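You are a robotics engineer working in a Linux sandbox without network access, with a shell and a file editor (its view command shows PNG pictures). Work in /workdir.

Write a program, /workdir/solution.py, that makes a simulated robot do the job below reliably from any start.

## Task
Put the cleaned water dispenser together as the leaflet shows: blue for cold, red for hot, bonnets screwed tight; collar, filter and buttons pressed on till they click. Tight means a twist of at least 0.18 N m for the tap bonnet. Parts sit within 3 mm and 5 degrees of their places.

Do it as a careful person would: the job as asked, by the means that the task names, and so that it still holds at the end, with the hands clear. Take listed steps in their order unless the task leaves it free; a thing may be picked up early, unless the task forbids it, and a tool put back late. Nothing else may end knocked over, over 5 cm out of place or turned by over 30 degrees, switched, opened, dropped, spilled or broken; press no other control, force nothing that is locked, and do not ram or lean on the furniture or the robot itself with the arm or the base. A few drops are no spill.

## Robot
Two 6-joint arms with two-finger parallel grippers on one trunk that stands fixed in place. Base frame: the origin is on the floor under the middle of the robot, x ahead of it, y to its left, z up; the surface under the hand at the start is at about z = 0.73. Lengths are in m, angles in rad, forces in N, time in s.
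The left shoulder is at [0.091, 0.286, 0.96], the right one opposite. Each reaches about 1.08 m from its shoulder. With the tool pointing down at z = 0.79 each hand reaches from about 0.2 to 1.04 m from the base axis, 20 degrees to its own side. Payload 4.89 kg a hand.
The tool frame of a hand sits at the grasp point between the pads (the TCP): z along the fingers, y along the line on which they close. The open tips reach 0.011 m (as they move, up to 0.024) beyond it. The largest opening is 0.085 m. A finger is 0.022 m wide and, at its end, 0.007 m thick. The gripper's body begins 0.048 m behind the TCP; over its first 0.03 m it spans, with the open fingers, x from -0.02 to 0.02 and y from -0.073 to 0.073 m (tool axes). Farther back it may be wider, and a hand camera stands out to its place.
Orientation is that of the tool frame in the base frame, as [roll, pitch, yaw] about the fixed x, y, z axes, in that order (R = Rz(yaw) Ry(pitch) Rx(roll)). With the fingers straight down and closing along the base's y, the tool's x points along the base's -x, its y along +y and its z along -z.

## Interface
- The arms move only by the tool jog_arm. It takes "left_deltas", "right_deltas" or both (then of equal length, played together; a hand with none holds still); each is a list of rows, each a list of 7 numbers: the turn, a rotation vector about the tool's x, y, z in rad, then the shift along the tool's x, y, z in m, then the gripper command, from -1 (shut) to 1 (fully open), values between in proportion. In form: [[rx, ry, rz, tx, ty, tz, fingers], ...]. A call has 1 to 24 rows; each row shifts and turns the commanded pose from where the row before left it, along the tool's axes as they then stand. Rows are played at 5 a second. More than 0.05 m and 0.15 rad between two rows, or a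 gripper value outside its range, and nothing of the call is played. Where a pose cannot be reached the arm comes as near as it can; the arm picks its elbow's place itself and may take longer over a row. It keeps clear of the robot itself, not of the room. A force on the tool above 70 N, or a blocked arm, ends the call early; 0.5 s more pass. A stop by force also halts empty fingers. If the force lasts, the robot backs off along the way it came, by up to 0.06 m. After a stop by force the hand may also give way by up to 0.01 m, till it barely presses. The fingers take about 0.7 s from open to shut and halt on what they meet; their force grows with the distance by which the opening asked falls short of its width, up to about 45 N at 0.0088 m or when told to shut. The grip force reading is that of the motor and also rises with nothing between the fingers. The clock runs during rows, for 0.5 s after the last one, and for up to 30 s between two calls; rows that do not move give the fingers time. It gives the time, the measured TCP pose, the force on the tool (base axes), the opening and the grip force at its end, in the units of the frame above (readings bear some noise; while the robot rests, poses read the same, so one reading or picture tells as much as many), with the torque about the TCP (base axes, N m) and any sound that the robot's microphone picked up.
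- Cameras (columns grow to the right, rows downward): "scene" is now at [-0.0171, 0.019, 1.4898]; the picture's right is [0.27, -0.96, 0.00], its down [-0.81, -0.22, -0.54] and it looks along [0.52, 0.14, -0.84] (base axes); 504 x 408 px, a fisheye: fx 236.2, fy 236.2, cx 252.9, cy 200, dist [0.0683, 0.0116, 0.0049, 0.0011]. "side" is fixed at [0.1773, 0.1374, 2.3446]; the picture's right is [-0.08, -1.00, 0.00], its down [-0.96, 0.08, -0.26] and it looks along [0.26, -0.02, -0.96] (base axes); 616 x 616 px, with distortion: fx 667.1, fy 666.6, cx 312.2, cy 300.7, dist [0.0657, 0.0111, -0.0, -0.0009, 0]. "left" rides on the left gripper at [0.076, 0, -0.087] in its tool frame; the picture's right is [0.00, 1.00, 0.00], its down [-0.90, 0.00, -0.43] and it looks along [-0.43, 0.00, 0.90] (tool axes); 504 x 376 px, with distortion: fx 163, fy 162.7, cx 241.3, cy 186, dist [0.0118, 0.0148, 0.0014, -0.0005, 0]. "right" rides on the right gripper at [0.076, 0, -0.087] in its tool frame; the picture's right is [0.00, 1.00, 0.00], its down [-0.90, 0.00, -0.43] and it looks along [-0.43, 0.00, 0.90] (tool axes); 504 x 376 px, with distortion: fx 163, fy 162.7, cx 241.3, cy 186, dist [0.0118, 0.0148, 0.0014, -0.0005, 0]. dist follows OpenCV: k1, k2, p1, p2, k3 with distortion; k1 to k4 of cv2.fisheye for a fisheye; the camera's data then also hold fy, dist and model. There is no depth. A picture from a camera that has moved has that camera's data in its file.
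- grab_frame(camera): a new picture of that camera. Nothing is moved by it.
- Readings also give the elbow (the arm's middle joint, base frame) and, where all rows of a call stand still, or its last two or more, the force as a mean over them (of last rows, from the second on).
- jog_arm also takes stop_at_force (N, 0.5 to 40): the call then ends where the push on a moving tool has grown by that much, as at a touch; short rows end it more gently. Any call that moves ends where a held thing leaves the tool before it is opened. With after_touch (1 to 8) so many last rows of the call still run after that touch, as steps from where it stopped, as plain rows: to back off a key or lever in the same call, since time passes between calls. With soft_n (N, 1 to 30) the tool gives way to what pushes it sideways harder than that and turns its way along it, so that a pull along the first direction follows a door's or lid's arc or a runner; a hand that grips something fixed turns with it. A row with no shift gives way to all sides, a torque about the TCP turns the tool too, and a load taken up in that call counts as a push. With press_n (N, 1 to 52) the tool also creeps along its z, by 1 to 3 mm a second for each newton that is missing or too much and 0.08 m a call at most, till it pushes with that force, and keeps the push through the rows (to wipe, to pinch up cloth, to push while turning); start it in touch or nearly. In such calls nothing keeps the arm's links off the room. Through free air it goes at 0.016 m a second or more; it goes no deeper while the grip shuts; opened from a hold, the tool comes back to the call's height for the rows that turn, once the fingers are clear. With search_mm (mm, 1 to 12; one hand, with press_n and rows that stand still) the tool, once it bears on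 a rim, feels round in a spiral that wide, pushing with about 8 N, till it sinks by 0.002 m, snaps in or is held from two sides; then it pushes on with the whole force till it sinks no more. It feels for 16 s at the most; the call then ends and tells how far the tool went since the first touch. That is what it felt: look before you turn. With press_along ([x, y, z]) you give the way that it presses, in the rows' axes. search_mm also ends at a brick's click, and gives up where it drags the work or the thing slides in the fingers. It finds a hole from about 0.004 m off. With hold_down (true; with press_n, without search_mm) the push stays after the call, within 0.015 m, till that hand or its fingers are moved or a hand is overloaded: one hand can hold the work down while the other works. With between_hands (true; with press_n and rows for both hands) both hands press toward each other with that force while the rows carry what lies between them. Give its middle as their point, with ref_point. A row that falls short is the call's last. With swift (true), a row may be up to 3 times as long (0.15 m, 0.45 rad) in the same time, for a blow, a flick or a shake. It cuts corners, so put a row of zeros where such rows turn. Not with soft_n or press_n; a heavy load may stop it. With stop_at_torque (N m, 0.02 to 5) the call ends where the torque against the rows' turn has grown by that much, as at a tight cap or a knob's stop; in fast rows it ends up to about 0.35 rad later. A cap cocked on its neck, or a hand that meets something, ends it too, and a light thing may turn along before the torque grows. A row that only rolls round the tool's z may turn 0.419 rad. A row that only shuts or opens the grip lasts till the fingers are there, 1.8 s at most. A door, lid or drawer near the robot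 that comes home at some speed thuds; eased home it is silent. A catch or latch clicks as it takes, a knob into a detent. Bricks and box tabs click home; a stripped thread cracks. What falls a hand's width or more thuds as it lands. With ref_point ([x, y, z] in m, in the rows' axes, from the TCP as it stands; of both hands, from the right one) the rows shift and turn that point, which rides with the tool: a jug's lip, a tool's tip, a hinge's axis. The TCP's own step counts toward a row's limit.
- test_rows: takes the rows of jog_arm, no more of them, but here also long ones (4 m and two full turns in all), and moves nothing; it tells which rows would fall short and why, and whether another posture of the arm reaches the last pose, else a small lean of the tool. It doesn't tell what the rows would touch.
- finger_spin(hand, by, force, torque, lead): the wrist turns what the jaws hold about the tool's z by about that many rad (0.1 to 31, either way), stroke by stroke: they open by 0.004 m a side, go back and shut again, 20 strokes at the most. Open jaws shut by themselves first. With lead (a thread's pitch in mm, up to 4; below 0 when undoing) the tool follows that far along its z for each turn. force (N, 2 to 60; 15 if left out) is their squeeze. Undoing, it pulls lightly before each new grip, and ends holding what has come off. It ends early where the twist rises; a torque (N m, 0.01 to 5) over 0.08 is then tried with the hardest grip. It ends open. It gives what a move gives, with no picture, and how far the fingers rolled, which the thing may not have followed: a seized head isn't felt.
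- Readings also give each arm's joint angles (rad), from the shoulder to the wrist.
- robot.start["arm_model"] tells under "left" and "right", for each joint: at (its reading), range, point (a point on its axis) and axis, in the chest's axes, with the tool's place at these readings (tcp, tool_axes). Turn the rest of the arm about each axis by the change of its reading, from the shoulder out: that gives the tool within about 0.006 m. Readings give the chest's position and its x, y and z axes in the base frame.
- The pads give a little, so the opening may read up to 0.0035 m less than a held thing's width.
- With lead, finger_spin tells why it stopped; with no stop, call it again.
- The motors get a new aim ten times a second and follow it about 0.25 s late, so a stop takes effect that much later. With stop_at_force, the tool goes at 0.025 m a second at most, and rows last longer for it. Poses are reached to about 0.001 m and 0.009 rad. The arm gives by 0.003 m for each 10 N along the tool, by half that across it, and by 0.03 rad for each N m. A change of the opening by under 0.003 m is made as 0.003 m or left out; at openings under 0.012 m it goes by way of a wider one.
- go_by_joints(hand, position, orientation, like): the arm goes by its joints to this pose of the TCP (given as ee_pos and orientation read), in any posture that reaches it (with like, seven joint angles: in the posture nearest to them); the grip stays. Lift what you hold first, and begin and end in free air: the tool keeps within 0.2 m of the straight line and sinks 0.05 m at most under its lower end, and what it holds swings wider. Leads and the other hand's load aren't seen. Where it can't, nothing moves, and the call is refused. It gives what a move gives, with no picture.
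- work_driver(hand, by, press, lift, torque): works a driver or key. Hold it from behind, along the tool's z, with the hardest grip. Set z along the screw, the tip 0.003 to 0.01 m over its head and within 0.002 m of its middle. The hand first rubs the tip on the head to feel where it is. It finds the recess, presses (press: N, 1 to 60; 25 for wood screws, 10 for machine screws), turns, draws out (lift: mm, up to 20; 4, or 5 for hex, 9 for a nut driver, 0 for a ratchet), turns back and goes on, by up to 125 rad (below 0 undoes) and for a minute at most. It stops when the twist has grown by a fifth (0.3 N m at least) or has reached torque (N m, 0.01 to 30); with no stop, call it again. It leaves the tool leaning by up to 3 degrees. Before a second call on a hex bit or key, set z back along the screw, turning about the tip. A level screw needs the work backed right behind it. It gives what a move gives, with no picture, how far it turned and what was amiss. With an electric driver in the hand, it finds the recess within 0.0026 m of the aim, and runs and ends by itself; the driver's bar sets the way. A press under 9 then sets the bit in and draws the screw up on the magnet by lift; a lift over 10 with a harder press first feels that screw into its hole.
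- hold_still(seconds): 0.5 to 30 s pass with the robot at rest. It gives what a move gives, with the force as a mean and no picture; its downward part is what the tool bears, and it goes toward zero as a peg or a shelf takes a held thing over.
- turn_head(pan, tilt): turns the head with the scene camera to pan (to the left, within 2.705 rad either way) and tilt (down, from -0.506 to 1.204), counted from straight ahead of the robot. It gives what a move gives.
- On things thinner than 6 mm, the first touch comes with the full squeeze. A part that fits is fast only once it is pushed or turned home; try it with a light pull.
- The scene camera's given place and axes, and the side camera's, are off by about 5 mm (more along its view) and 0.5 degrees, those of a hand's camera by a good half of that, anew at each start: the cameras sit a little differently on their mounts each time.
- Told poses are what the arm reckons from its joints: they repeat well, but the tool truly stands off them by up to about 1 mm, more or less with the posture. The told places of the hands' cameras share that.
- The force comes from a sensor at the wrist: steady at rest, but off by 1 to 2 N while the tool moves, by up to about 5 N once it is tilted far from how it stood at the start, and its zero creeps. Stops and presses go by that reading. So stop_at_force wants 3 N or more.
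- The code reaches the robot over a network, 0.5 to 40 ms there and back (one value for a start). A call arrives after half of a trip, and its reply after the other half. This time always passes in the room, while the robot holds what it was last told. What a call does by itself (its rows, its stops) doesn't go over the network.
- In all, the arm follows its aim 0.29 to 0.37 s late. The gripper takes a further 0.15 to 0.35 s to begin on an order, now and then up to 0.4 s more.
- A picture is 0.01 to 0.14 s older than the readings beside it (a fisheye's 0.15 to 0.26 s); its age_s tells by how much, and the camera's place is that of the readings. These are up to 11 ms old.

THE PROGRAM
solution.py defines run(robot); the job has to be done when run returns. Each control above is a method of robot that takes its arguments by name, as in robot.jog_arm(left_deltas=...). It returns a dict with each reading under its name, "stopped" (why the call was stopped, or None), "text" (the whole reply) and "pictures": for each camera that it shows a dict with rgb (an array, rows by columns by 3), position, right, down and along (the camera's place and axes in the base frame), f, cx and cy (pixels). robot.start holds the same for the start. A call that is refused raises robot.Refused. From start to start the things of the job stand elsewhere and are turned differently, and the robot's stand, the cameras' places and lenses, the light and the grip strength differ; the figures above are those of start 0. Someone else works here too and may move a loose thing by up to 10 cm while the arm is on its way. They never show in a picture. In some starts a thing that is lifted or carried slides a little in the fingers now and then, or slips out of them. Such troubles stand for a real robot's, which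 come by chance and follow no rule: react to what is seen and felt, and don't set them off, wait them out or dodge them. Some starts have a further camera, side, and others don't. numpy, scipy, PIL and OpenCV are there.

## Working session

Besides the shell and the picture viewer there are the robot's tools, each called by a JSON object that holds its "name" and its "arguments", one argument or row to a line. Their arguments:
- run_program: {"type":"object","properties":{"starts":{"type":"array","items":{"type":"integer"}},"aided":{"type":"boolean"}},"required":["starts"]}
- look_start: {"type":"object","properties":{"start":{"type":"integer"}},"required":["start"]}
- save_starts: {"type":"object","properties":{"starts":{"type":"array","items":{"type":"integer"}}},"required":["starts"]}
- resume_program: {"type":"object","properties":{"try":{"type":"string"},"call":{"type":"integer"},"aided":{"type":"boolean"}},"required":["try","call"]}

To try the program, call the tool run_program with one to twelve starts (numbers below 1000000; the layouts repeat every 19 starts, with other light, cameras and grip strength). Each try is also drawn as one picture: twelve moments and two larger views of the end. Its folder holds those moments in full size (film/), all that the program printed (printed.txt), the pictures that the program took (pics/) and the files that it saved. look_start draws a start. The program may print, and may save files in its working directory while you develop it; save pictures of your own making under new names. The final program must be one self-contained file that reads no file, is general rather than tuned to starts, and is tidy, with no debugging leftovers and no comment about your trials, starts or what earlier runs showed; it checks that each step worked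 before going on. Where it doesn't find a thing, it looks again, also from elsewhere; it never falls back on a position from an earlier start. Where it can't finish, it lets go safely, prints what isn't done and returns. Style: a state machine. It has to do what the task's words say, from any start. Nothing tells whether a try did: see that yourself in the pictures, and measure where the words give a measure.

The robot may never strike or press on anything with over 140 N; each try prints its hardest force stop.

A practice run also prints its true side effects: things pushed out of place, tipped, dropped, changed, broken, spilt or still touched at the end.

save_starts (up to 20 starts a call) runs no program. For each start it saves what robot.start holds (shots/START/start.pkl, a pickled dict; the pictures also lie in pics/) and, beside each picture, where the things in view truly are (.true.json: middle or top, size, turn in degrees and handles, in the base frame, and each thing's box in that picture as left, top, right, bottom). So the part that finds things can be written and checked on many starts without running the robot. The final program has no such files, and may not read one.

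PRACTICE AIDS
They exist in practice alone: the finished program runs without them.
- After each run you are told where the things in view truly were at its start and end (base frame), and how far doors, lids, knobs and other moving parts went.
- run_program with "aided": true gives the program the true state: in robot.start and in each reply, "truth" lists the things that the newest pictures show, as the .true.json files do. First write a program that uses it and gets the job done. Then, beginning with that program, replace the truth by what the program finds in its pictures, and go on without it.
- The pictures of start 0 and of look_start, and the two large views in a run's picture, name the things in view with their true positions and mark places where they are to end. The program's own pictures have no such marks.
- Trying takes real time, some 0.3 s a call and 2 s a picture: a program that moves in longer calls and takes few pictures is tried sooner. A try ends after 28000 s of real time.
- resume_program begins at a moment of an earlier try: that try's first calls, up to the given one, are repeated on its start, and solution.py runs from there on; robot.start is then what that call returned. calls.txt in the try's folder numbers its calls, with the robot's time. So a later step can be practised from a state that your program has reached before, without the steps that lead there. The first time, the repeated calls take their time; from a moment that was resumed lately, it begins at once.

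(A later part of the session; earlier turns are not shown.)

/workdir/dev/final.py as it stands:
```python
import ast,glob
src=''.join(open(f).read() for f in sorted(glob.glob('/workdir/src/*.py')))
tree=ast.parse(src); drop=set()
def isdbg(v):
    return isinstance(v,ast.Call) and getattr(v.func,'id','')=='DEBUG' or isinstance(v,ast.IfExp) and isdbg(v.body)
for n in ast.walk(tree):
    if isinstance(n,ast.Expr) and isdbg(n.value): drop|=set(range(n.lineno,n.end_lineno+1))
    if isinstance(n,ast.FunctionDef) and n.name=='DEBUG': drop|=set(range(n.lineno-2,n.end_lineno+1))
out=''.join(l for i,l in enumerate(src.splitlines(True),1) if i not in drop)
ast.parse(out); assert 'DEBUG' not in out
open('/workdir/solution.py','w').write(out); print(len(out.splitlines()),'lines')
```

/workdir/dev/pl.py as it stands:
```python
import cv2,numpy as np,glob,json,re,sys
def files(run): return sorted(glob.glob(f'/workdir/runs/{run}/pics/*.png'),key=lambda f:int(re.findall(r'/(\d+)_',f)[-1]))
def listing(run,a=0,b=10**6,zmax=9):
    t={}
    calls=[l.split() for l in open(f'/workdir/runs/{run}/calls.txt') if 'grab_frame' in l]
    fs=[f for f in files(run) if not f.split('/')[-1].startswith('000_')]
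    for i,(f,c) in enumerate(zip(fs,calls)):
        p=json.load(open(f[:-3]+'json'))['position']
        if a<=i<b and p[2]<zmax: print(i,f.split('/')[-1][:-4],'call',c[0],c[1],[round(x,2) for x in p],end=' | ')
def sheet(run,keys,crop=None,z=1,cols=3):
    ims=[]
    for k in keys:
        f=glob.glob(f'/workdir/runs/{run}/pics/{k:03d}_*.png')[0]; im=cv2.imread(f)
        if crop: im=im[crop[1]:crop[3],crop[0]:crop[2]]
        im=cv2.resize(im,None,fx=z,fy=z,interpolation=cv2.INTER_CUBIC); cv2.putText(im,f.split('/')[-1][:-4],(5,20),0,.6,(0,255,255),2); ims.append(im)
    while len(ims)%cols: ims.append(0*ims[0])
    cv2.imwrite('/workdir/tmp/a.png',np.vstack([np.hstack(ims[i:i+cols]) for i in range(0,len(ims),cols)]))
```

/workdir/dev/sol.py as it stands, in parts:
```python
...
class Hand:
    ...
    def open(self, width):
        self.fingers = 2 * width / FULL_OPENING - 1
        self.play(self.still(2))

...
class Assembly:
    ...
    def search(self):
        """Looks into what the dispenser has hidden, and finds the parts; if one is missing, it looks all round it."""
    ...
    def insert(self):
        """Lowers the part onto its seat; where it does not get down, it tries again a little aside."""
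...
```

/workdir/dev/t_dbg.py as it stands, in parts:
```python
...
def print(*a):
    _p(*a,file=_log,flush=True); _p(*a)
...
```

```bash
cd /workdir && grep -v "stroke" logs/040_start207.txt | grep -A60 "^hot button t" | cut -c1-200 | head -90; echo ======; grep -v "stroke" logs/040_start210.txt | grep -A60 "^drip pan t" | cut -c1-200 | head -70
```

```text
hot button t 1060 cpu 43 left cost 0.5 lean 0 0 
   follow [-0.7  1.5  0. ] 27 0.93 err [ 0.8 -1.   0. ] 
   socket 0.89 0.03
   follow [ 0. -0.  0.] 33 1.0 err [ 0.7 -1.  -0. ] 
   held true-believed (tool) [-0.7  0.5  0. ] tilt 0 true off seat (D) 
   dispenser [-0.4 -0.   0. ] -0.0 58 0.9
   aligned true-believed (tool) [-0.5  0.6  5.2] tilt 0 true off seat (D) [-0.6 -0.3]
   down 5.9 [0.  0.8 0.7]
   search stopped in row 5 (left hand): it sank and bears again, or is held from two sides; the commanded pose is now the measured one
   down 5.8 [-0.5  1.   0. ]
   aside [-2.5  0. ]
   down 12.1 [0.4 0.1 0.8]
   search stopped in row 5 (left hand): it sank and bears again, or is held from two sides; the commanded pose is now the measured one
   down 6.0 [-0.6  0.2  1.1]
   search stopped in row 5 (left hand): it sank and bears again, or is held from two sides; the commanded pose is now the measured one
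   down 6.1 [-0.2  0.3  1. ]
   aside [2.5 0. ]
   down 13.5 [0.  0.7 0.7]
   search stopped in row 5 (left hand): it sank and bears again, or is held from two sides; the commanded pose is now the measured one
   down 6.0 [-0.2  1.   1. ]
   search stopped in row 5 (left hand): it sank and bears again, or is held from two sides; the commanded pose is now the measured one
   down 6.2 [-0.1  0.5  0.8]
   aside [0. 2.]
   down 12.7 [-0.2 -0.4  0.1]
   search stopped in row 5 (left hand): it sank and bears again, or is held from two sides; the commanded pose is now the measured one
   down 6.0 [0.  0.8 1.1]
   search stopped in row 5 (left hand): it sank and bears again, or is held from two sides; the commanded pose is now the measured one
   down 6.0 [0.1 0.9 0.3]
   aside [ 0. -2.]
   down 12.6 [-0.5  1.2  0.3]
   search stopped in row 5 (left hand): it sank and bears again, or is held from two sides; the commanded pose is now the measured one
   down 5.9 [-0.4  0.   1.2]
   search stopped in row 5 (left hand): it sank and bears again, or is held from two sides; the commanded pose is now the measured one
   down 5.9 [-0.2  0.1  1.1]
   aside [-4.5  0. ]
   down 13.6 [-0.4  0.6  0.4]
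   search stopped in row 5 (left hand): it sank and bears again, or is held from two sides; the commanded pose is now the measured one
   down 6.0 [-0.4  0.9  1.2]
   search stopped in row 5 (left hand): it sank and bears again, or is held from two sides; the commanded pose is now the measured one
   down 6.0 [0.2 0.2 0.6]
   aside [4.5 0. ]
   down 13.5 [0.1 0.1 0.6]
   search stopped in row 5 (left hand): it sank and bears again, or is held from two sides; the commanded pose is now the measured one
   down 6.0 [-0.1  1.3  1.4]
   search stopped in row 5 (left hand): it sank and bears again, or is held from two sides; the commanded pose is now the measured one
   down 6.1 [0.1 0.8 0.3]
hot button: it stops 6 mm too high
   in insert call 427 pic 96 at t 1224 D [146.2  35.4 214.6] w 0.0236 ['heard: snap']
   dispenser [-0.2  0.6  0. ] -0.03 1305 0.81
SEARCHED t 1307 views 12 parts 3 D err [0.1 0.6 0. ] ['pan 0.87', 'but 0.77', 'gri 0.76'] {'left': array([ 4.4, -1.2, -5.6,  2.6,  2.1, -1.9]), 'right': array([ 4.6, -0.8, -2.4,  8.3, -2.7,  3.6])} [a
hot button t 1324 cpu 48 left cost 0.3 lean 0 0 
   follow [0.8 0.3 0. ] 27 1.0 err [-0.7 -1.3  0. ] 
   socket 0.88 -0.0
   follow [-0.2 -0.3  0. ] 33 0.97 err [-0.5 -1.5  0. ] 
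   held true-believed (tool) [ 0.5  1.3 -0. ] tilt 0 true off seat (D) 
   dispenser [-0.1 -0.   0. ] -0.01 58 0.93
   aligned true-believed (tool) [ 0.4  1.3 -0.2] tilt 0 true off seat (D) [ 0.4 -0.2]
   down 0.6 [-0.1  0.8  0.7]
   snap at 25
   DONE [ 0.4 -0.2  0. ] tilt 0 ['heard: snap']
   dispenser [ 0.2 -0.1  0. ] -0.03 80 0.86
   seated 16 0.89
drip pan t 1381 cpu 51 left cost 0.7 lean -40 -40 
   follow [ 1.3 -0.7  0. ] 62 0.97 err [-0.2  1.3  0.2] 
   follow [-1.4 -0.9  0. ] 48 0.96 err [-1.3  0.4  1.1] 
   held true-believed (tool) [ 1.3 -0.8 -1.1] tilt 0 true off seat (D) 
drip pan: it slipped out of the fingers
   in carry call 490 pic 118 at t 1398 D [ 111.2 -258.2  157.4] w 0.0 ['heard: snap']
   dispenser [-0.2  0.3  0. ] -0.01 1305 0.82
SEARCHED t 1467 views 12 parts 2 D err [0.1 0.7 0. ] ['pan 0.87', 'gri 0.75'] {'left': array([ 4.4, -1.2, -5.6,  2.6,  2.1, -1.9]), 'right': array([ 4.6, -0.8, -2.4,  8.3, -2.7,  3.6])} [array([ 13.7,
drip pan t 1487 cpu 56 left cost 0.8 lean -40 -40 
   follow [ 1.1 -0.7  0. ] 48 1.0 err [-1.4  1.   1.1] 
   follow [ 0.1 -0.1  0. ] 37 1.0 err [-1.4  1.2  1.2] 
   held true-believed (tool) [ 1.4 -0.1 -1.2] tilt 0 true off seat (D) 
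   aligned true-believed (tool) [-0.  -0.  -0.2] tilt 0 true off seat (D) [0.  0.9]
   dipped [153.   68.5  19.7] [-0.7 -0.4  0. ]
   rail [152.9  75.   19.7] [-1.4  1.1  0.1]
   down 0.9 [153.6  74.2  11.1] [-0.4 -0.1 -0.4]
   slid [143.9  -0.5   5.3] [-2.1  1.6  0.1]
   DONE [-1.   0.7  0. ] tilt 0 []
   dispenser [-0.  0.  0.] -0.01 44 0.91
   seated [-1.1  2.5  0. ] 113 0.99
grille t 1566 cpu 58 right cost 1.7 lean 55 55 
   follow [1.1 3.6 0. ] 102 1.0 err [-0.8  0.5 -1.9] 
   follow [-0.2  0.1  0. ] 115 1.0 err [-0.6  0.6 -1.8] 
   held true-believed (tool) [ 1.5 -0.6  1.2] tilt 0 true off seat (D) 
   aligned true-believed (tool) [-0.3  0.4  1.1] tilt 1 true off seat (D) [-0.1  4. ]
   down 1.7 [ 1.4  1.2 -1.4]
      grille-pan [14.9  3.2  9. ] tilt 0 yaw 0.0 pan-seat [-1.1 -0.2]
   nudged (0, np.float64(1.0), 0) 0.003 left False [ 70. -35.] 0.0 2.3
======
drip pan t 1033 cpu 39 left cost 1.3 lean -45 -45 
   follow [-0.4 -1.4  0. ] 69 0.99 err [ 0.9 -0.1 -0.9] 
   follow [-0.7  0.8  0. ] 51 1.0 err [ 0.5  0.8 -0.5] 
   held true-believed (tool) [-0.5 -0.1  0.5] tilt 0 true off seat (D) 
drip pan: it slipped out of the fingers
   in carry call 383 pic 99 at t 1048 D [ 127.7 -254.3  134.4] w 0.0 ['heard: snap']
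   dispenser [-0.5  0.1  0. ] 0.09 1226 0.89
SEARCHED t 1113 views 12 parts 2 D err [-0.1  0.6  0. ] ['pan 0.90', 'gri 0.80'] {'left': array([-3.9,  0.9,  0.6,  1. , -3.2,  0.4]), 'right': array([ 0. ,  1.4, -3.3, -4.5,  2.5, -3. ])} [array([ 13
drip pan t 1135 cpu 46 left cost 1.2 lean -35 -35 
   follow [ 1.  -0.8  0. ] 67 0.99 err [ 0.2  1.2 -0.2] 
   follow [-0.3 -0.3  0. ] 32 0.97 err [-0.1  1.1  0.1] 
   held true-believed (tool) [ 0.3  0.6 -0.2] tilt 0 true off seat (D) 
   aligned true-believed (tool) [3.1 0.2 2.2] tilt 4 true off seat (D) [0.  0.1]
   dipped [152.8  68.   20.7] [1.  0.5 0.5]
drip pan: it does not find the rail
   in lodge call 423 pic 115 at t 1176 D [180.5  68.1  55.4] w 0.0028 ['heard: snap']
   dispenser [-0.  0.  0.] 0.06 1214 0.91
SEARCHED t 1265 views 12 parts 2 D err [-0.1  0.7  0. ] ['pan 0.90', 'gri 0.82'] {'left': array([-3.9,  0.9,  0.6,  1. , -3.2,  0.4]), 'right': array([ 0. ,  1.4, -3.3, -4.5,  2.5, -3. ])} [array([ 13
drip pan t 1287 cpu 55 left cost 0.9 lean -40 -40 
   follow [0.7 1.3 0. ] 68 0.96 err [ 0.4  1.2 -0.3] 
   follow [-0.2 -0.5  0. ] 53 0.94 err [ 0.2  0.8 -0.2] 
   held true-believed (tool) [ 0.1  0.2 -0.1] tilt 0 true off seat (D) 
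   aligned true-believed (tool) [1.8 0.3 1.3] tilt 3 true off seat (D) [0.  0.1]
   dipped [153.6  68.1  20.2] [ 1.  -0.5 -0.3]
   rail [153.3  75.   19.8] [0.7 1.5 0.5]
   down 2.7 [153.3  74.4  12.1] [ 1.  -0.8  3.3]
   slid [144.6  -1.    5.7] [-1.1 -0.4  0.6]
   DONE [ 0.  -0.7  0. ] tilt 0 []
   dispenser [0.1 0.  0. ] 0.02 46 0.96
   seated [-1.   0.9  0. ] 123 0.98
grille t 1375 cpu 57 right cost 2.2 lean -45 -45 
   follow [0. 0. 0.] 0 0.0 err [-2.2  1.   1.5] 
   follow [0. 0. 0.] 0 0.0 err [-2.2  1.   1.4] 
   held true-believed (tool) [ 2.2  0.8 -1.4] tilt 0 true off seat (D) 
   aligned true-believed (tool) [ 1.9  0.  -1.2] tilt 1 true off seat (D) [-0.1 -7. ]
   down 0.9 [ 1.2 -2.2  0. ]
      grille-pan [13.9  6.1  9. ] tilt 0 yaw -1.0 pan-seat [0.1 0.3]
   nudged (0, np.float64(-1.0), 0) 0.003 right False [-90. -40.] 0.0 2.0
      grille-pan [ 8.  -1.9  6. ] tilt 13 yaw 0.0 pan-seat [0.1 0.3]
   nudged (0, np.float64(1.0), 0) 0.0 left False [ 70. -35.] 0.0 0.6
      grille-pan [ 8.  -1.9  6. ] tilt 13 yaw 0.0 pan-seat [0.1 0.3]
   nudged (1, 0, 0) 0.004 left False [ 40. -45.] 0.0 2.8
      grille-pan [-1. -2.  0.] tilt 0 yaw 0.0 pan-seat [0.1 0.3]
   DONE [-1.   1.3 -0.5] tilt 0 []
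   dispenser [0. 0. 0.] 0.02 46 0.93
   seated [-1.5  2.5  0. ] 111 111 1.0 0.54
The dispenser is put together.
```

```bash
cd /workdir && cat > tmp/sl.py <<'E'
import glob,re,numpy as np,collections
np.set_printoptions(precision=1,suppress=True)
n=collections.Counter()
for f in sorted(glob.glob('logs/*.txt')):
    lab=None;h=None;lean=None
    L=open(f).read().split('\n')
    for i,l in enumerate(L):
        m=re.match(r'^([a-z ]+) t \d+ cpu.* lean (-?\d+) (-?\d+)',l)
        if m: lab=m[1];lean=m[3];h=None
        m=re.search(r'(held|aligned) true-believed \(tool\) \[([^\]]*)\] tilt (\d+)',l)
        if m:
            v=np.array(m[2].split(),float)
            if m[1]=='held': h=v
            elif h is not None:
                n[lab.split()[-1]]+=1
                if np.linalg.norm(v-h)>2.2 and np.linalg.norm(v-h)<30: print(f[5:-4],lab,'lean',lean,v-h,'tilt',m[3],'|',L[i+1].strip()[:30])
print(n)
E
python tmp/sl.py; grep -h "slipped out" -A1 logs/*.txt | grep -v "^--" | paste - - | cut -c1-150 | tail -70
```

```text
025_start118 collar lean 0 [-0.2  2.2  0. ] tilt 0 | down 8.2 [ 1.8  0.9 -0.8]
025_start118 cold valve lean 20 [ 0.7  2.1 -0.1] tilt 0 | down 30.7 [1.6 0.4 2.3]
025_start118 hot spring lean 10 [ 0.   2.4 -0.2] tilt 0 | down 34.9 [0.6 0.3 1.7]
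025_start118 cold bonnet lean -20 [ 2.2 -1.5 -0.6] tilt 0 | down 6.1 [1.1 0.2 2.7]
025_start118 hot button lean 10 [ 0.8  2.5 -0.5] tilt 1 | down 8.0 [0.5 1.3 0.4]
025_start134 grille lean -45 [ 2.  -0.3  3.2] tilt 3 | down 7.5 [-1.7  1.2 -3. ]
025_start140 drip pan lean -40 [2.7 0.  2. ] tilt 4 | dipped [152.9  67.8  21. ] [ 0
025_start147 drip pan lean -40 [2.3 1.6 1.9] tilt 4 | dipped [152.8  68.5  19.6] [ 0
026_start154 grille lean 55 [-3.1  6.9  2.6] tilt 4 | down 0.6 [-0.5 -0.7 -2.2]
026_start156 baffle lean 10 [-0.4  2.5 -0.3] tilt 0 | down 26.0 [ 0.1  1.4 -0.4]
026_start159 cold bonnet lean 0 [-0.1 -0.6 -2.9] tilt 0 | down 2.8 [-0.5 -0.6  0.2]
027_start175 baffle lean 10 [-0.7 -2.6 -0.7] tilt 0 | down 11.3 [-0.6  2.2  0.9]
029_start158 drip pan lean -35 [2.2 0.8 1.7] tilt 4 | dipped [153.3  69.   19.5] [-0
038_start118 baffle lean 0 [-0.9  2.  -0.3] tilt 0 | down 8.8 [ 0.2 -0.3 -0.9]
038_start118 collar lean 0 [-0.5  2.3 -0.1] tilt 1 | down 6.8 [ 1.2  0.7 -0.8]
040_start199 cold bonnet lean 0 [ 0.   0.9 -5.4] tilt 0 | down 0.7 [-0.6 -0.7  1. ]
040_start199 hot bonnet lean 0 [0.3 0.5 9.1] tilt 0 | down 9.2 [0.5 0.3 1.1]
040_start199 grille lean 55 [-2.7 -0.5  2.7] tilt 3 | down 1.6 [-0.5  0.8  4.6]
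040_start207 cold valve lean -20 [ 0.8 -2.1 -0.1] tilt 0 | down 29.4 [0.2 1.  0.1]
040_start207 hot button lean 0 [0.2 0.1 5.2] tilt 0 | down 5.9 [0.  0.8 0.7]
040_start210 drip pan lean -35 [ 2.8 -0.4  2.4] tilt 4 | dipped [152.8  68.   20.7] [1.
040_start210 drip pan lean -40 [1.7 0.1 1.4] tilt 3 | dipped [153.6  68.1  20.2] [ 1
Counter({'valve': 90, 'spring': 88, 'bonnet': 84, 'button': 80, 'pan': 50, 'baffle': 47, 'grille': 47, 'collar': 45, 'filter': 45})
hot button: it slipped out of the fingers	   in grasp call 333 pic 91 at t 964 D [145.6 274.7  66.7] w 0.0 ['heard: snap']
grille: it slipped out of the fingers	   in grasp call 733 pic 242 at t 2406 D [ 25.8 431.5  63.9] w 0.0272 ['heard: snap']
filter: it slipped out of the fingers	   in carry call 199 pic 90 at t 758 D [ 61.1 241.3 274.7] w 0.0 ['heard: thud']
filter: it slipped out of the fingers	   in carry call 240 pic 109 at t 908 D [ 19.4 341.1 139.4] w 0.0 ['heard: thud']
cold spring: it slipped out of the fingers	   in grasp call 378 pic 157 at t 1299 D [-131.6  -21.7   74.9] w 0.0 ['heard: snap']
hot valve: it slipped out of the fingers	   in carry call 127 pic 49 at t 375 D [ 201.4 -421.5  256.7] w 0.0 ['heard: thud']
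hot valve: it slipped out of the fingers	   in carry call 222 pic 85 at t 680 D [ -61.1 -216.4  317.2] w 0.0 ['heard: thud']
cold bonnet: it slipped out of the fingers	   in grasp call 297 pic 103 at t 894 D [-183.3  148.8   67.4] w 0.0 ['heard: snap']
drip pan: it slipped out of the fingers	   in carry call 631 pic 176 at t 1787 D [109.4 284.1  89.5] w 0.0 ['heard: snap']
grille: it slipped out of the fingers	   in carry call 745 pic 215 at t 2115 D [ 79.6 232.   91.1] w 0.0396 ['heard: snap']
drip pan: it slipped out of the fingers	   in grasp call 719 pic 214 at t 2037 D [ 195.6 -293.8   76.7] w 0.0 ['heard: snap']
collar: it slipped out of the fingers	   in carry call 58 pic 29 at t 203 D [-164.4  365.6  184.4] w 0.0 []
hot spring: it slipped out of the fingers	   in carry call 201 pic 80 at t 597 D [  21.2 -122.6  283.8] w 0.0 ['heard: thud']
grille: it slipped out of the fingers	   in carry call 526 pic 152 at t 1551 D [109.  225.4  96.2] w 0.0 ['heard: snap']
collar: it slipped out of the fingers	   in grasp call 70 pic 29 at t 237 D [-123.   394.7   96.2] w 0.0 []
cold button: it slipped out of the fingers	   in grasp call 456 pic 104 at t 1226 D [ 157.7 -135.2   69.4] w 0.0 ['heard: snap']
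hot spring: it slipped out of the fingers	   in carry call 288 pic 98 at t 919 D [ 73.3  47.7 285.8] w 0.0 ['heard: snap']
collar: it slipped out of the fingers	   in grasp call 70 pic 29 at t 257 D [-133.7  284.6   98.7] w 0.0 []
hot spring: it slipped out of the fingers	   in carry call 228 pic 81 at t 699 D [ 177.6 -167.6  136.2] w 0.0 ['heard: snap']
collar: it slipped out of the fingers	   in carry call 62 pic 29 at t 203 D [-107.2  423.5  239. ] w 0.0 ['heard: thud']
grille: it slipped out of the fingers	   in carry call 457 pic 121 at t 1272 D [102.9 134.2 318.5] w 0.0 ['heard: thud']
hot valve: it slipped out of the fingers	   in carry call 151 pic 50 at t 430 D [-113.8   11.8  289.2] w 0.0 ['heard: thud']
hot valve: it slipped out of the fingers	   in carry call 184 pic 65 at t 536 D [-172.2  174.1   97.3] w 0.0 ['heard: thud']
hot button: it slipped out of the fingers	   in carry call 566 pic 142 at t 1577 D [ 87.6 160.5 277.8] w 0.0 ['heard: thud']
hot button: it slipped out of the fingers	   in carry call 615 pic 160 at t 1718 D [-35.1 172.8 306.9] w 0.0 ['heard: thud']
drip pan: it slipped out of the fingers	   in carry call 490 pic 118 at t 1398 D [ 111.2 -258.2  157.4] w 0.0 ['heard: snap']
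drip pan: it slipped out of the fingers	   in carry call 383 pic 99 at t 1048 D [ 127.7 -254.3  134.4] w 0.0 ['heard: snap']
```

```bash
cd /workdir && python - <<'E'
import sys; sys.path.insert(0,'dev')
from pl import *
listing('039_start202',80,200)
E
echo; cat runs/039_start202/printed.txt; sed -n 690,907p runs/039_start202/calls.txt | awk '{printf "%s:%s:%s ",$1,$2,substr($4,1,4)}'
```

```text
80 583_right call 530 1090.6 [0.71, -0.29, 0.85] | 81 590_right call 537 1102.1 [0.71, -0.29, 0.82] | 82 596_right call 543 1112.4 [0.49, -0.16, 1.03] | 83 657_right call 601 1277.6 [0.57, -0.09, 1.04] | 84 666_left call 610 1298.6 [0.5, 0.15, 0.88] | 85 669_left call 613 1301.9 [0.5, 0.15, 0.85] | 86 675_left call 619 1311.2 [0.49, -0.02, 1.06] | 87 693_left call 636 1340.8 [0.57, -0.02, 1.07] | 88 701_right call 644 1361.0 [0.42, 0.09, 0.88] | 89 704_right call 647 1364.5 [0.42, 0.09, 0.85] | 90 710_right call 653 1374.2 [0.49, -0.09, 1.06] | 91 733_left call 675 1421.2 [0.57, -0.09, 1.07] | 92 738_left call 680 1433.5 [0.69, 0.3, 0.83] | 93 745_left call 687 1444.8 [0.69, 0.3, 0.79] | 94 772_left call 713 1507.1 [0.31, 0.34, 1.19] | 95 775_left call 716 1510.4 [0.49, 0.34, 1.21] | 96 779_left call 720 1516.7 [0.89, 0.38, 1.21] | 97 782_left call 723 1519.5 [0.84, 0.22, 1.21] | 98 786_left call 727 1525.8 [0.49, 0.18, 1.21] | 99 789_left call 730 1529.1 [0.31, 0.18, 1.19] | 100 794_right call 735 1536.7 [0.31, -0.34, 1.19] | 101 797_right call 738 1540.0 [0.49, -0.34, 1.21] | 102 801_right call 742 1546.2 [0.88, -0.38, 1.21] | 103 804_right call 745 1549.1 [0.83, -0.22, 1.21] | 104 807_right call 748 1554.6 [0.49, -0.18, 1.21] | 105 810_right call 751 1557.9 [0.31, -0.18, 1.19] | 106 819_left call 759 1579.7 [0.58, 0.37, 0.83] | 107 823_left call 763 1585.2 [0.58, 0.37, 0.8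] | 108 844_left call 784 1634.5 [0.45, -0.06, 0.96] | 109 847_left call 787 1637.0 [0.45, -0.06, 0.96] | 110 880_left call 819 1730.2 [0.45, -0.06, 0.96] | 111 890_right call 828 1753.4 [0.57, -0.3, 0.89] | 112 897_right call 835 1764.9 [0.57, -0.3, 0.86] | 113 910_right call 848 1788.9 [0.69, -0.35, 0.91] | 114 917_right call 855 1800.5 [0.69, -0.35, 0.87] | 115 966_left call 903 1930.1 [0.45, -0.06, 0.96] | 
cold bonnet: it stops 23 mm too high
cold bonnet: the part is no longer where it was
drip pan: it does not find the rail
The dispenser is put together.
690:1449.6:jog_ 691:1449.7:test 692:1455.1:jog_ 693:1459.9:jog_ 694:1462.1:jog_ 695:1464.5:jog_ 696:1465.6:jog_ 697:1470.4:jog_ 698:1471.8:jog_ 699:1473.8:jog_ 700:1475.4:test 701:1480.8:jog_ 702:1484.6:jog_ 703:1486.9:jog_ 704:1488.3:jog_ 705:1490.3:jog_ 706:1490.4:test 707:1495.8:jog_ 708:1500.2:jog_ 709:1502.2:jog_ 710:1504.0:jog_ 711:1504.1:test 712:1507.1:jog_ 713:1507.1:grab 714:1507.1:test 715:1510.3:jog_ 716:1510.4:grab 717:1510.4:test 718:1515.8:jog_ 719:1516.6:jog_ 720:1516.7:grab 721:1516.7:test 722:1519.5:jog_ 723:1519.5:grab 724:1519.6:test 725:1525.0:jog_ 726:1525.8:jog_ 727:1525.8:grab 728:1525.9:test 729:1529.1:jog_ 730:1529.1:grab 731:1529.2:test 732:1533.6:jog_ 733:1533.6:test 734:1536.6:jog_ 735:1536.7:grab 736:1536.7:test 737:1539.9:jog_ 738:1540.0:grab 739:1540.0:test 740:1545.4:jog_ 741:1546.2:jog_ 742:1546.2:grab 743:1546.3:test 744:1549.1:jog_ 745:1549.1:grab 746:1549.2:test 747:1554.6:jog_ 748:1554.6:grab 749:1554.7:test 750:1557.9:jog_ 751:1557.9:grab 752:1562.8:test 753:1567.0:jog_ 754:1568.8:jog_ 755:1568.9:test 756:1574.3:jog_ 757:1578.7:jog_ 758:1579.7:jog_ 759:1579.7:grab 760:1581.2:jog_ 761:1583.2:jog_ 762:1585.2:jog_ 763:1585.2:grab 764:1586.5:jog_ 765:1588.1:jog_ 766:1590.1:jog_ 767:1590.1:test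 768:1595.5:jog_ 769:1599.7:jog_ 770:1602.1:jog_ 771:1604.1:jog_ 772:1606.1:jog_ 773:1608.5:jog_ 774:1610.5:jog_ 775:1614.2:jog_ 776:1617.0:jog_ 777:1618.6:jog_ 778:1619.9:jog_ 779:1621.3:jog_ 780:1623.1:jog_ 781:1623.8:test 782:1629.3:jog_ 783:1634.5:jog_ 784:1634.5:grab 785:1634.6:test 786:1637.0:jog_ 787:1637.0:grab 788:1639.6:jog_ 789:1639.7:test 790:1645.1:jog_ 791:1649.3:jog_ 792:1651.1:jog_ 793:1654.9:jog_ 794:1656.9:jog_ 795:1658.0:test 796:1663.4:jog_ 797:1668.8:jog_ 798:1670.2:jog_ 799:1672.2:jog_ 800:1672.3:test 801:1677.7:jog_ 802:1682.9:jog_ 803:1684.7:jog_ 804:1686.9:jog_ 805:1688.7:jog_ 806:1689.9:test 807:1695.3:jog_ 808:1700.5:jog_ 809:1701.5:jog_ 810:1701.6:test 811:1707.0:jog_ 812:1712.4:jog_ 813:1714.2:jog_ 814:1717.8:jog_ 815:1719.8:jog_ 816:1720.4:test 817:1725.8:jog_ 818:1730.2:jog_ 819:1730.2:grab 820:1731.7:test 821:1737.1:jog_ 822:1742.5:jog_ 823:1744.1:jog_ 824:1744.2:test 825:1749.6:jog_ 826:1751.8:jog_ 827:1753.4:jog_ 828:1753.4:grab 829:1754.9:jog_ 830:1756.9:jog_ 831:1758.9:jog_ 832:1760.9:jog_ 833:1762.9:jog_ 834:1764.9:jog_ 835:1764.9:grab 836:1766.2:jog_ 837:1767.6:jog_ 838:1769.6:jog_ 839:1769.6:test 840:1774.4:jog_ 841:1776.9:jog_ 842:1778.3:jog_ 843:1780.3:jog_ 844:1780.9:test 845:1786.3:jog_ 846:1787.3:jog_ 847:1788.9:jog_ 848:1788.9:grab 849:1790.4:jog_ 850:1792.4:jog_ 851:1794.4:jog_ 852:1796.4:jog_ 853:1798.4:jog_ 854:1800.4:jog_ 855:1800.5:grab 856:1801.7:jog_ 857:1803.9:jog_ 858:1805.9:jog_ 859:1805.9:test 860:1810.7:jog_ 861:1812.9:jog_ 862:1814.9:jog_ 863:1816.9:jog_ 864:1818.9:jog_ 865:1820.9:jog_ 866:1822.5:jog_ 867:1824.0:jog_ 868:1825.5:jog_ 869:1826.8:test 870:1832.2:jog_ 871:1835.8:jog_ 872:1836.8:jog_ 873:1837.0:test 874:1842.4:jog_ 875:1847.6:jog_ 876:1849.4:jog_ 877:1853.2:jog_ 878:1855.2:jog_ 879:1856.7:test 880:1862.1:jog_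 881:1866.9:jog_ 882:1868.9:jog_ 883:1869.1:test 884:1874.5:jog_ 885:1879.7:jog_ 886:1881.5:jog_ 887:1883.7:jog_ 888:1885.5:jog_ 889:1886.8:test 890:1892.3:jog_ 891:1897.5:jog_ 892:1898.5:jog_ 893:1898.6:test 894:1904.0:jog_ 895:1909.4:jog_ 896:1911.2:jog_ 897:1916.6:jog_ 898:1917.6:jog_ 899:1919.6:jog_ 900:1920.3:test 901:1925.7:jog_ 902:1930.1:jog_ 903:1930.1:grab 904:1930.2:test 905:1935.7:jog_ 906:1941.0:jog_ 907:1942.7:jog_ 
```

```bash
cd /workdir && python - <<'E'
import sys; sys.path.insert(0,'dev')
from pl import *
sheet('039_start202',[844,847,880,966],(130,60,380,290),2.4,2)
E
```

```text
(no output)
```

View /workdir/tmp/a.png

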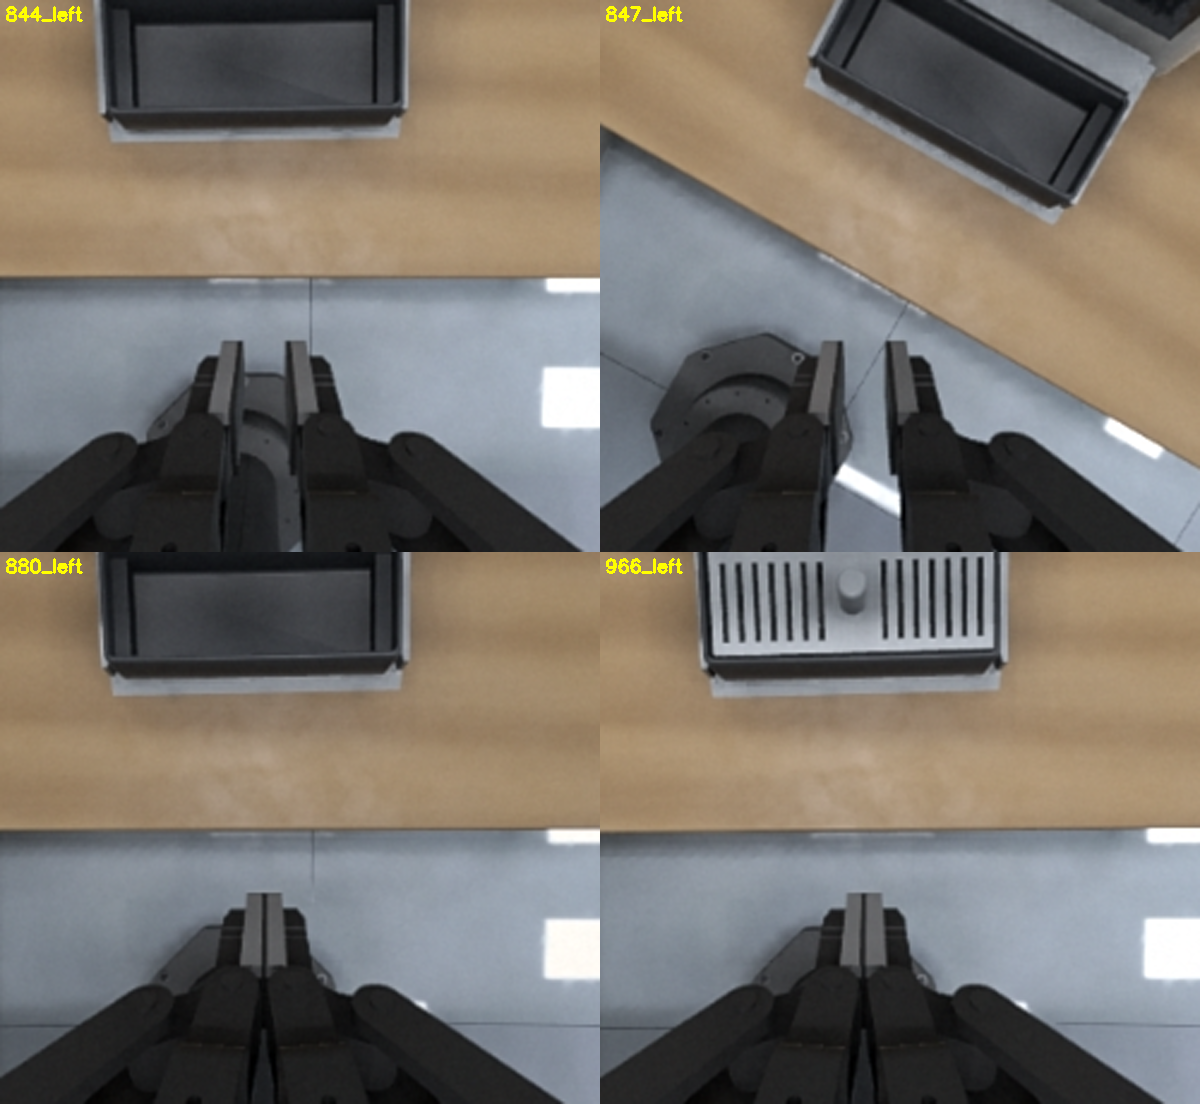

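```bash
cd /workdir && cat > solution.py <<'E'
def run(robot):
    s=robot.start
    print({k:s[k] for k in ('time','left_ee_pos','left_orientation','left_force','left_gripper_width','stopped') if k in s})
    print(s['text'][:600])
    for c in ('scene','left'):
        for t in robot.grab_frame(camera=c)['truth']:
            if any(n in t['name'] for n in('pan','disp','button')): print(c,t['name'],t['centre'],t['yaw'],t.get('tilt'))
E
```

```text
(no output)
```

{"name": "resume_program", "arguments": {
  "try": "039_start202",
  "call": 778,
  "aided": true
}}

```text
start 202: the program ran to its end; ended at 1620 s after 2 calls; force stops 0; side effects: wd tray is still touched; picture: runs/041_start202/film.png
truly, at the start (base frame, m): tank baffle middle [0.705, 0.339, 0.756], turned 141.0 degrees; tap valve middle [0.649, -0.221, 0.759], turned 47.0 degrees; tap spring middle [0.484, 0.235, 0.742], turned -178.0 degrees; tap valve middle [0.622, 0.109, 0.759], turned -34.0 degrees; tap spring middle [0.67, 0.165, 0.742], turned -41.0 degrees; drip pan middle [0.766, 0.145, 0.742], turned 127.0 degrees; drip grille middle [0.639, -0.335, 0.741], turned 91.0 degrees; bottle collar middle [0.822, -0.473, 0.758], turned -78.0 degrees; air filter middle [0.511, -0.301, 0.743], turned -106.0 degrees; tap bonnet middle [0.539, -0.225, 0.74], turned 84.0 degrees; tap button middle [0.578, 0.154, 0.738], turned 128.0 degrees; tap bonnet middle [0.749, -0.197, 0.74], turned -45.0 degrees; tap button middle [0.494, 0.089, 0.738], turned -47.0 degrees; desk water dispenser middle [0.67, -0.05, 0.837], turned -90.0 degrees
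truly, at the end (base frame, m): tank baffle middle [0.716, -0.051, 0.886], turned 139.0 degrees; tap valve middle [0.568, -0.02, 0.891], turned 24.0 degrees; tap spring middle [0.569, -0.089, 0.888], turned 177.0 degrees; tap valve middle [0.57, -0.089, 0.891], turned -8.0 degrees; tap spring middle [0.569, -0.02, 0.888], turned -47.0 degrees; drip pan middle [0.562, -0.055, 0.747], turned -89.0 degrees; drip grille middle [0.639, -0.335, 0.741], turned 91.0 degrees; bottle collar middle [0.716, -0.051, 0.945], turned -76.0 degrees; air filter middle [0.645, -0.125, 0.948], turned -105.0 degrees; tap bonnet middle [0.568, -0.019, 0.895], turned 97.0 degrees; tap button middle [0.568, -0.02, 0.919], turned 124.0 degrees; tap bonnet middle [0.569, -0.089, 0.895], turned -94.0 degrees; tap button middle [0.57, -0.089, 0.919], turned -43.0 degrees; desk water dispenser middle [0.669, -0.052, 0.837], turned -89.0 degrees
{'time': 1619.9, 'left_ee_pos': [0.5355, -0.1119, 0.7724], 'left_orientation': [-3.133, 0.702, -1.546], 'left_force': [-0.7, 0.3, 1.1], 'left_gripper_width': 0.0027, 'stopped': "stopped in row 4 (left hand): the force on the tool changed by as much as was asked; the commanded pose now lies on the row's line, as far along as the tool got"}
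time: 1619.9
left_ee_pos: [0.5355, -0.1119, 0.7724]
left_orientation: [-3.133, 0.702, -1.546]
left_force: [-0.7, 0.3, 1.1]
left_wrist_torque: [-0.14, -0.23, -0.09]
left_gripper_width: 0.0027
left_gripper_force: 42.8
left_joint angles: [0.803, 1.093, 0.0, 0.859, 1.401, 2.03, 2.527]
left_elbow: [0.3168, 0.143, 1.155]
right_ee_pos: [0.3993, -0.3991, 1.2203]
right_orientation: [-3.141, 0.001, 3.141]
right_force: [0.5, -0.1, 0.3]
right_wrist_torque: [0.03, 0.05, -0.02]
right_gripper_width: 0.0853
right_gripper_force: 0.0
right_joint angles: [-0.344, -0.398, 0.0, 1.682, 1.288, 1.571, -0.344]
right_e
scene drip pan [0.562, -0.055, 0.747] -89.0 0
scene tap button [0.568, -0.02, 0.919] 124.0 0
scene tap button [0.57, -0.089, 0.919] -43.0 0
scene desk water dispenser [0.669, -0.052, 0.837] -89.0 0
left drip pan [0.562, -0.055, 0.747] -89.0 0
left tap button [0.568, -0.02, 0.919] 124.0 0
left tap button [0.57, -0.089, 0.919] -43.0 0
left desk water dispenser [0.669, -0.052, 0.837] -89.0 0
```

{"name": "resume_program", "arguments": {
  "try": "039_start202",
  "call": 814,
  "aided": true
}}

```text
start 202: the program ran to its end; ended at 1718 s after 2 calls; force stops 0; side effects: wd tray is still touched; picture: runs/042_start202/film.png
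truly, at the start (base frame, m): tank baffle middle [0.705, 0.339, 0.756], turned 141.0 degrees; tap valve middle [0.649, -0.221, 0.759], turned 47.0 degrees; tap spring middle [0.484, 0.235, 0.742], turned -178.0 degrees; tap valve middle [0.622, 0.109, 0.759], turned -34.0 degrees; tap spring middle [0.67, 0.165, 0.742], turned -41.0 degrees; drip pan middle [0.766, 0.145, 0.742], turned 127.0 degrees; drip grille middle [0.639, -0.335, 0.741], turned 91.0 degrees; bottle collar middle [0.822, -0.473, 0.758], turned -78.0 degrees; air filter middle [0.511, -0.301, 0.743], turned -106.0 degrees; tap bonnet middle [0.539, -0.225, 0.74], turned 84.0 degrees; tap button middle [0.578, 0.154, 0.738], turned 128.0 degrees; tap bonnet middle [0.749, -0.197, 0.74], turned -45.0 degrees; tap button middle [0.494, 0.089, 0.738], turned -47.0 degrees; desk water dispenser middle [0.67, -0.05, 0.837], turned -90.0 degrees
truly, at the end (base frame, m): drip pan middle [0.564, -0.053, 0.746], turned -89.0 degrees; drip grille middle [0.639, -0.335, 0.741], turned 91.0 degrees; bottle collar middle [0.716, -0.051, 0.945], turned -76.0 degrees; air filter middle [0.645, -0.125, 0.948], turned -105.0 degrees; tap bonnet middle [0.568, -0.019, 0.895], turned 97.0 degrees; tap button middle [0.568, -0.02, 0.919], turned 124.0 degrees; tap bonnet middle [0.569, -0.089, 0.895], turned -94.0 degrees; tap button middle [0.57, -0.089, 0.919], turned -43.0 degrees; desk water dispenser middle [0.669, -0.052, 0.837], turned -89.0 degrees
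{'time': 1717.8, 'left_ee_pos': [0.5234, -0.0542, 0.7793], 'left_orientation': [-3.14, 0.702, -2.622], 'left_force': [-1.2, 2.0, 1.4], 'left_gripper_width': 0.0, 'stopped': "stopped in row 15 (left hand): the force on the tool changed by as much as was asked; the commanded pose now lies on the row's line, as far along as the tool got"}
time: 1717.8
left_ee_pos: [0.5234, -0.0542, 0.7793]
left_orientation: [-3.14, 0.702, -2.622]
left_force: [-1.2, 2.0, 1.4]
left_wrist_torque: [-0.24, -0.12, -0.19]
left_gripper_width: 0.0
left_gripper_force: 38.8
left_joint angles: [0.824, 0.778, 0.0, 1.733, 2.702, 2.251, 1.278]
left_elbow: [0.2578, 0.196, 1.262]
right_ee_pos: [0.4018, -0.402, 1.2186]
right_orientation: [3.136, -0.005, 3.14]
right_force: [0.6, -0.2, 0.1]
right_wrist_torque: [0.04, 0.06, -0.01]
right_gripper_width: 0.0
right_gripper_force: 35.0
right_joint angles: [-0.353, -0.387, 0.0, 1.679, 1.286, 1.567, -0.351]
right_elbow: [
scene drip pan [0.564, -0.053, 0.746] -89.0 0
scene tap button [0.568, -0.02, 0.919] 124.0 0
scene tap button [0.57, -0.089, 0.919] -43.0 0
scene desk water dispenser [0.669, -0.052, 0.837] -89.0 0
left drip pan [0.564, -0.053, 0.746] -89.0 0
left tap button [0.568, -0.02, 0.919] 124.0 0
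left tap button [0.57, -0.089, 0.919] -43.0 0
left desk water dispenser [0.669, -0.052, 0.837] -89.0 0
```

```bash
cd /workdir && cat > solution.py <<'E'
import numpy as np
from scipy.spatial.transform import Rotation
def run(robot):
    r=robot.start
    def pan():
        return [(t['centre'],t['yaw']) for t in robot.grab_frame(camera='scene')['truth'] if 'pan' in t['name'] or 'disp' in t['name']]
    print(pan())
    for k in range(9):
        R=Rotation.from_euler('xyz',r['left_orientation']).as_matrix()
        d=R.T@np.array([0.001,0.00002,0])
        r=robot.jog_arm(left_deltas=[[0,0,0,*d,-1],[0,0,0,0,0,0,-1],[0,0,0,0,0,0,-1]])
        print(k,r['left_ee_pos'],r['left_force'],r['left_wrist_torque'],pan())
E
```

```text
(no output)
```

{"name": "resume_program", "arguments": {
  "try": "039_start202",
  "call": 814,
  "aided": true
}}

```text
start 202: the program ran to its end; ended at 1729 s after 19 calls; force stops 0; side effects: wd tray is still touched; picture: runs/043_start202/film.png
truly, at the start (base frame, m): tank baffle middle [0.705, 0.339, 0.756], turned 141.0 degrees; tap valve middle [0.649, -0.221, 0.759], turned 47.0 degrees; tap spring middle [0.484, 0.235, 0.742], turned -178.0 degrees; tap valve middle [0.622, 0.109, 0.759], turned -34.0 degrees; tap spring middle [0.67, 0.165, 0.742], turned -41.0 degrees; drip pan middle [0.766, 0.145, 0.742], turned 127.0 degrees; drip grille middle [0.639, -0.335, 0.741], turned 91.0 degrees; bottle collar middle [0.822, -0.473, 0.758], turned -78.0 degrees; air filter middle [0.511, -0.301, 0.743], turned -106.0 degrees; tap bonnet middle [0.539, -0.225, 0.74], turned 84.0 degrees; tap button middle [0.578, 0.154, 0.738], turned 128.0 degrees; tap bonnet middle [0.749, -0.197, 0.74],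 turned -45.0 degrees; tap button middle [0.494, 0.089, 0.738], turned -47.0 degrees; desk water dispenser middle [0.67, -0.05, 0.837], turned -90.0 degrees
truly, at the end (base frame, m): drip pan middle [0.57, -0.053, 0.746], turned -89.0 degrees; drip grille middle [0.639, -0.335, 0.741], turned 91.0 degrees; bottle collar middle [0.716, -0.051, 0.945], turned -76.0 degrees; air filter middle [0.645, -0.125, 0.948], turned -105.0 degrees; tap bonnet middle [0.568, -0.019, 0.895], turned 97.0 degrees; tap button middle [0.568, -0.02, 0.919], turned 124.0 degrees; tap bonnet middle [0.569, -0.089, 0.895], turned -94.0 degrees; tap button middle [0.57, -0.089, 0.919], turned -43.0 degrees; desk water dispenser middle [0.669, -0.052, 0.837], turned -89.0 degrees
[([0.564, -0.053, 0.746], -89.0), ([0.669, -0.052, 0.837], -89.0)]
0 [0.5238, -0.0542, 0.7789] [-2.6, 1.5, 3.1] [-0.22, -0.06, -0.17] [([0.564, -0.053, 0.746], -89.0), ([0.669, -0.052, 0.837], -89.0)]
1 [0.5253, -0.0542, 0.7791] [-2.7, 1.3, 3.7] [-0.24, -0.06, -0.16] [([0.565, -0.053, 0.746], -89.0), ([0.669, -0.052, 0.837], -89.0)]
2 [0.5255, -0.0542, 0.7791] [-3.2, 1.8, 3.6] [-0.24, -0.08, -0.17] [([0.565, -0.053, 0.746], -89.0), ([0.669, -0.052, 0.837], -89.0)]
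3 [0.5267, -0.0539, 0.7794] [-3.4, 1.6, 4.0] [-0.24, -0.11, -0.19] [([0.566, -0.053, 0.746], -89.0), ([0.669, -0.052, 0.837], -89.0)]
4 [0.5277, -0.0541, 0.7793] [-3.5, 1.4, 3.6] [-0.22, -0.12, -0.17] [([0.567, -0.053, 0.746], -89.0), ([0.669, -0.052, 0.837], -89.0)]
5 [0.5286, -0.0539, 0.7794] [-3.8, 1.3, 4.1] [-0.27, -0.14, -0.21] [([0.568, -0.053, 0.746], -89.0), ([0.669, -0.052, 0.837], -89.0)]
6 [0.5299, -0.0539, 0.7794] [-3.9, 1.5, 4.2] [-0.31, -0.16, -0.22] [([0.569, -0.053, 0.746], -89.0), ([0.669, -0.052, 0.837], -89.0)]
7 [0.5303, -0.0539, 0.7794] [-6.1, 1.3, 4.3] [-0.29, -0.07, -0.2] [([0.57, -0.053, 0.746], -89.0), ([0.669, -0.052, 0.837], -89.0)]
8 [0.5304, -0.0538, 0.7793] [-9.7, 1.5, 4.3] [-0.3, -0.03, -0.21] [([0.57, -0.053, 0.746], -89.0), ([0.669, -0.052, 0.837], -89.0)]
```

```bash
cd /workdir && python dev/final.py && grep -h "nudged (1, 0, 0)\|   slid" logs/*.txt | awk '{print $1, ($1=="slid"? $2 : $7)}' | sort | uniq -c | sort -k2,3 | head -60
```

```text
2053 lines
     38 nudged False
     12 nudged None
     10 nudged True
      2 slid [143.4
      4 slid [143.5
      3 slid [143.7
      1 slid [143.8
      5 slid [143.9
      2 slid [144.
      4 slid [144.1
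      1 slid [144.2
      3 slid [144.3
      1 slid [144.4
      2 slid [144.5
      5 slid [144.6
      2 slid [144.7
      2 slid [144.8
      1 slid [144.9
      2 slid [145.3
      1 slid [145.4
      1 slid [145.5
      1 slid [145.6
      1 slid [145.7
      1 slid [145.8
      1 slid [146.3
      1 slid [146.8
```

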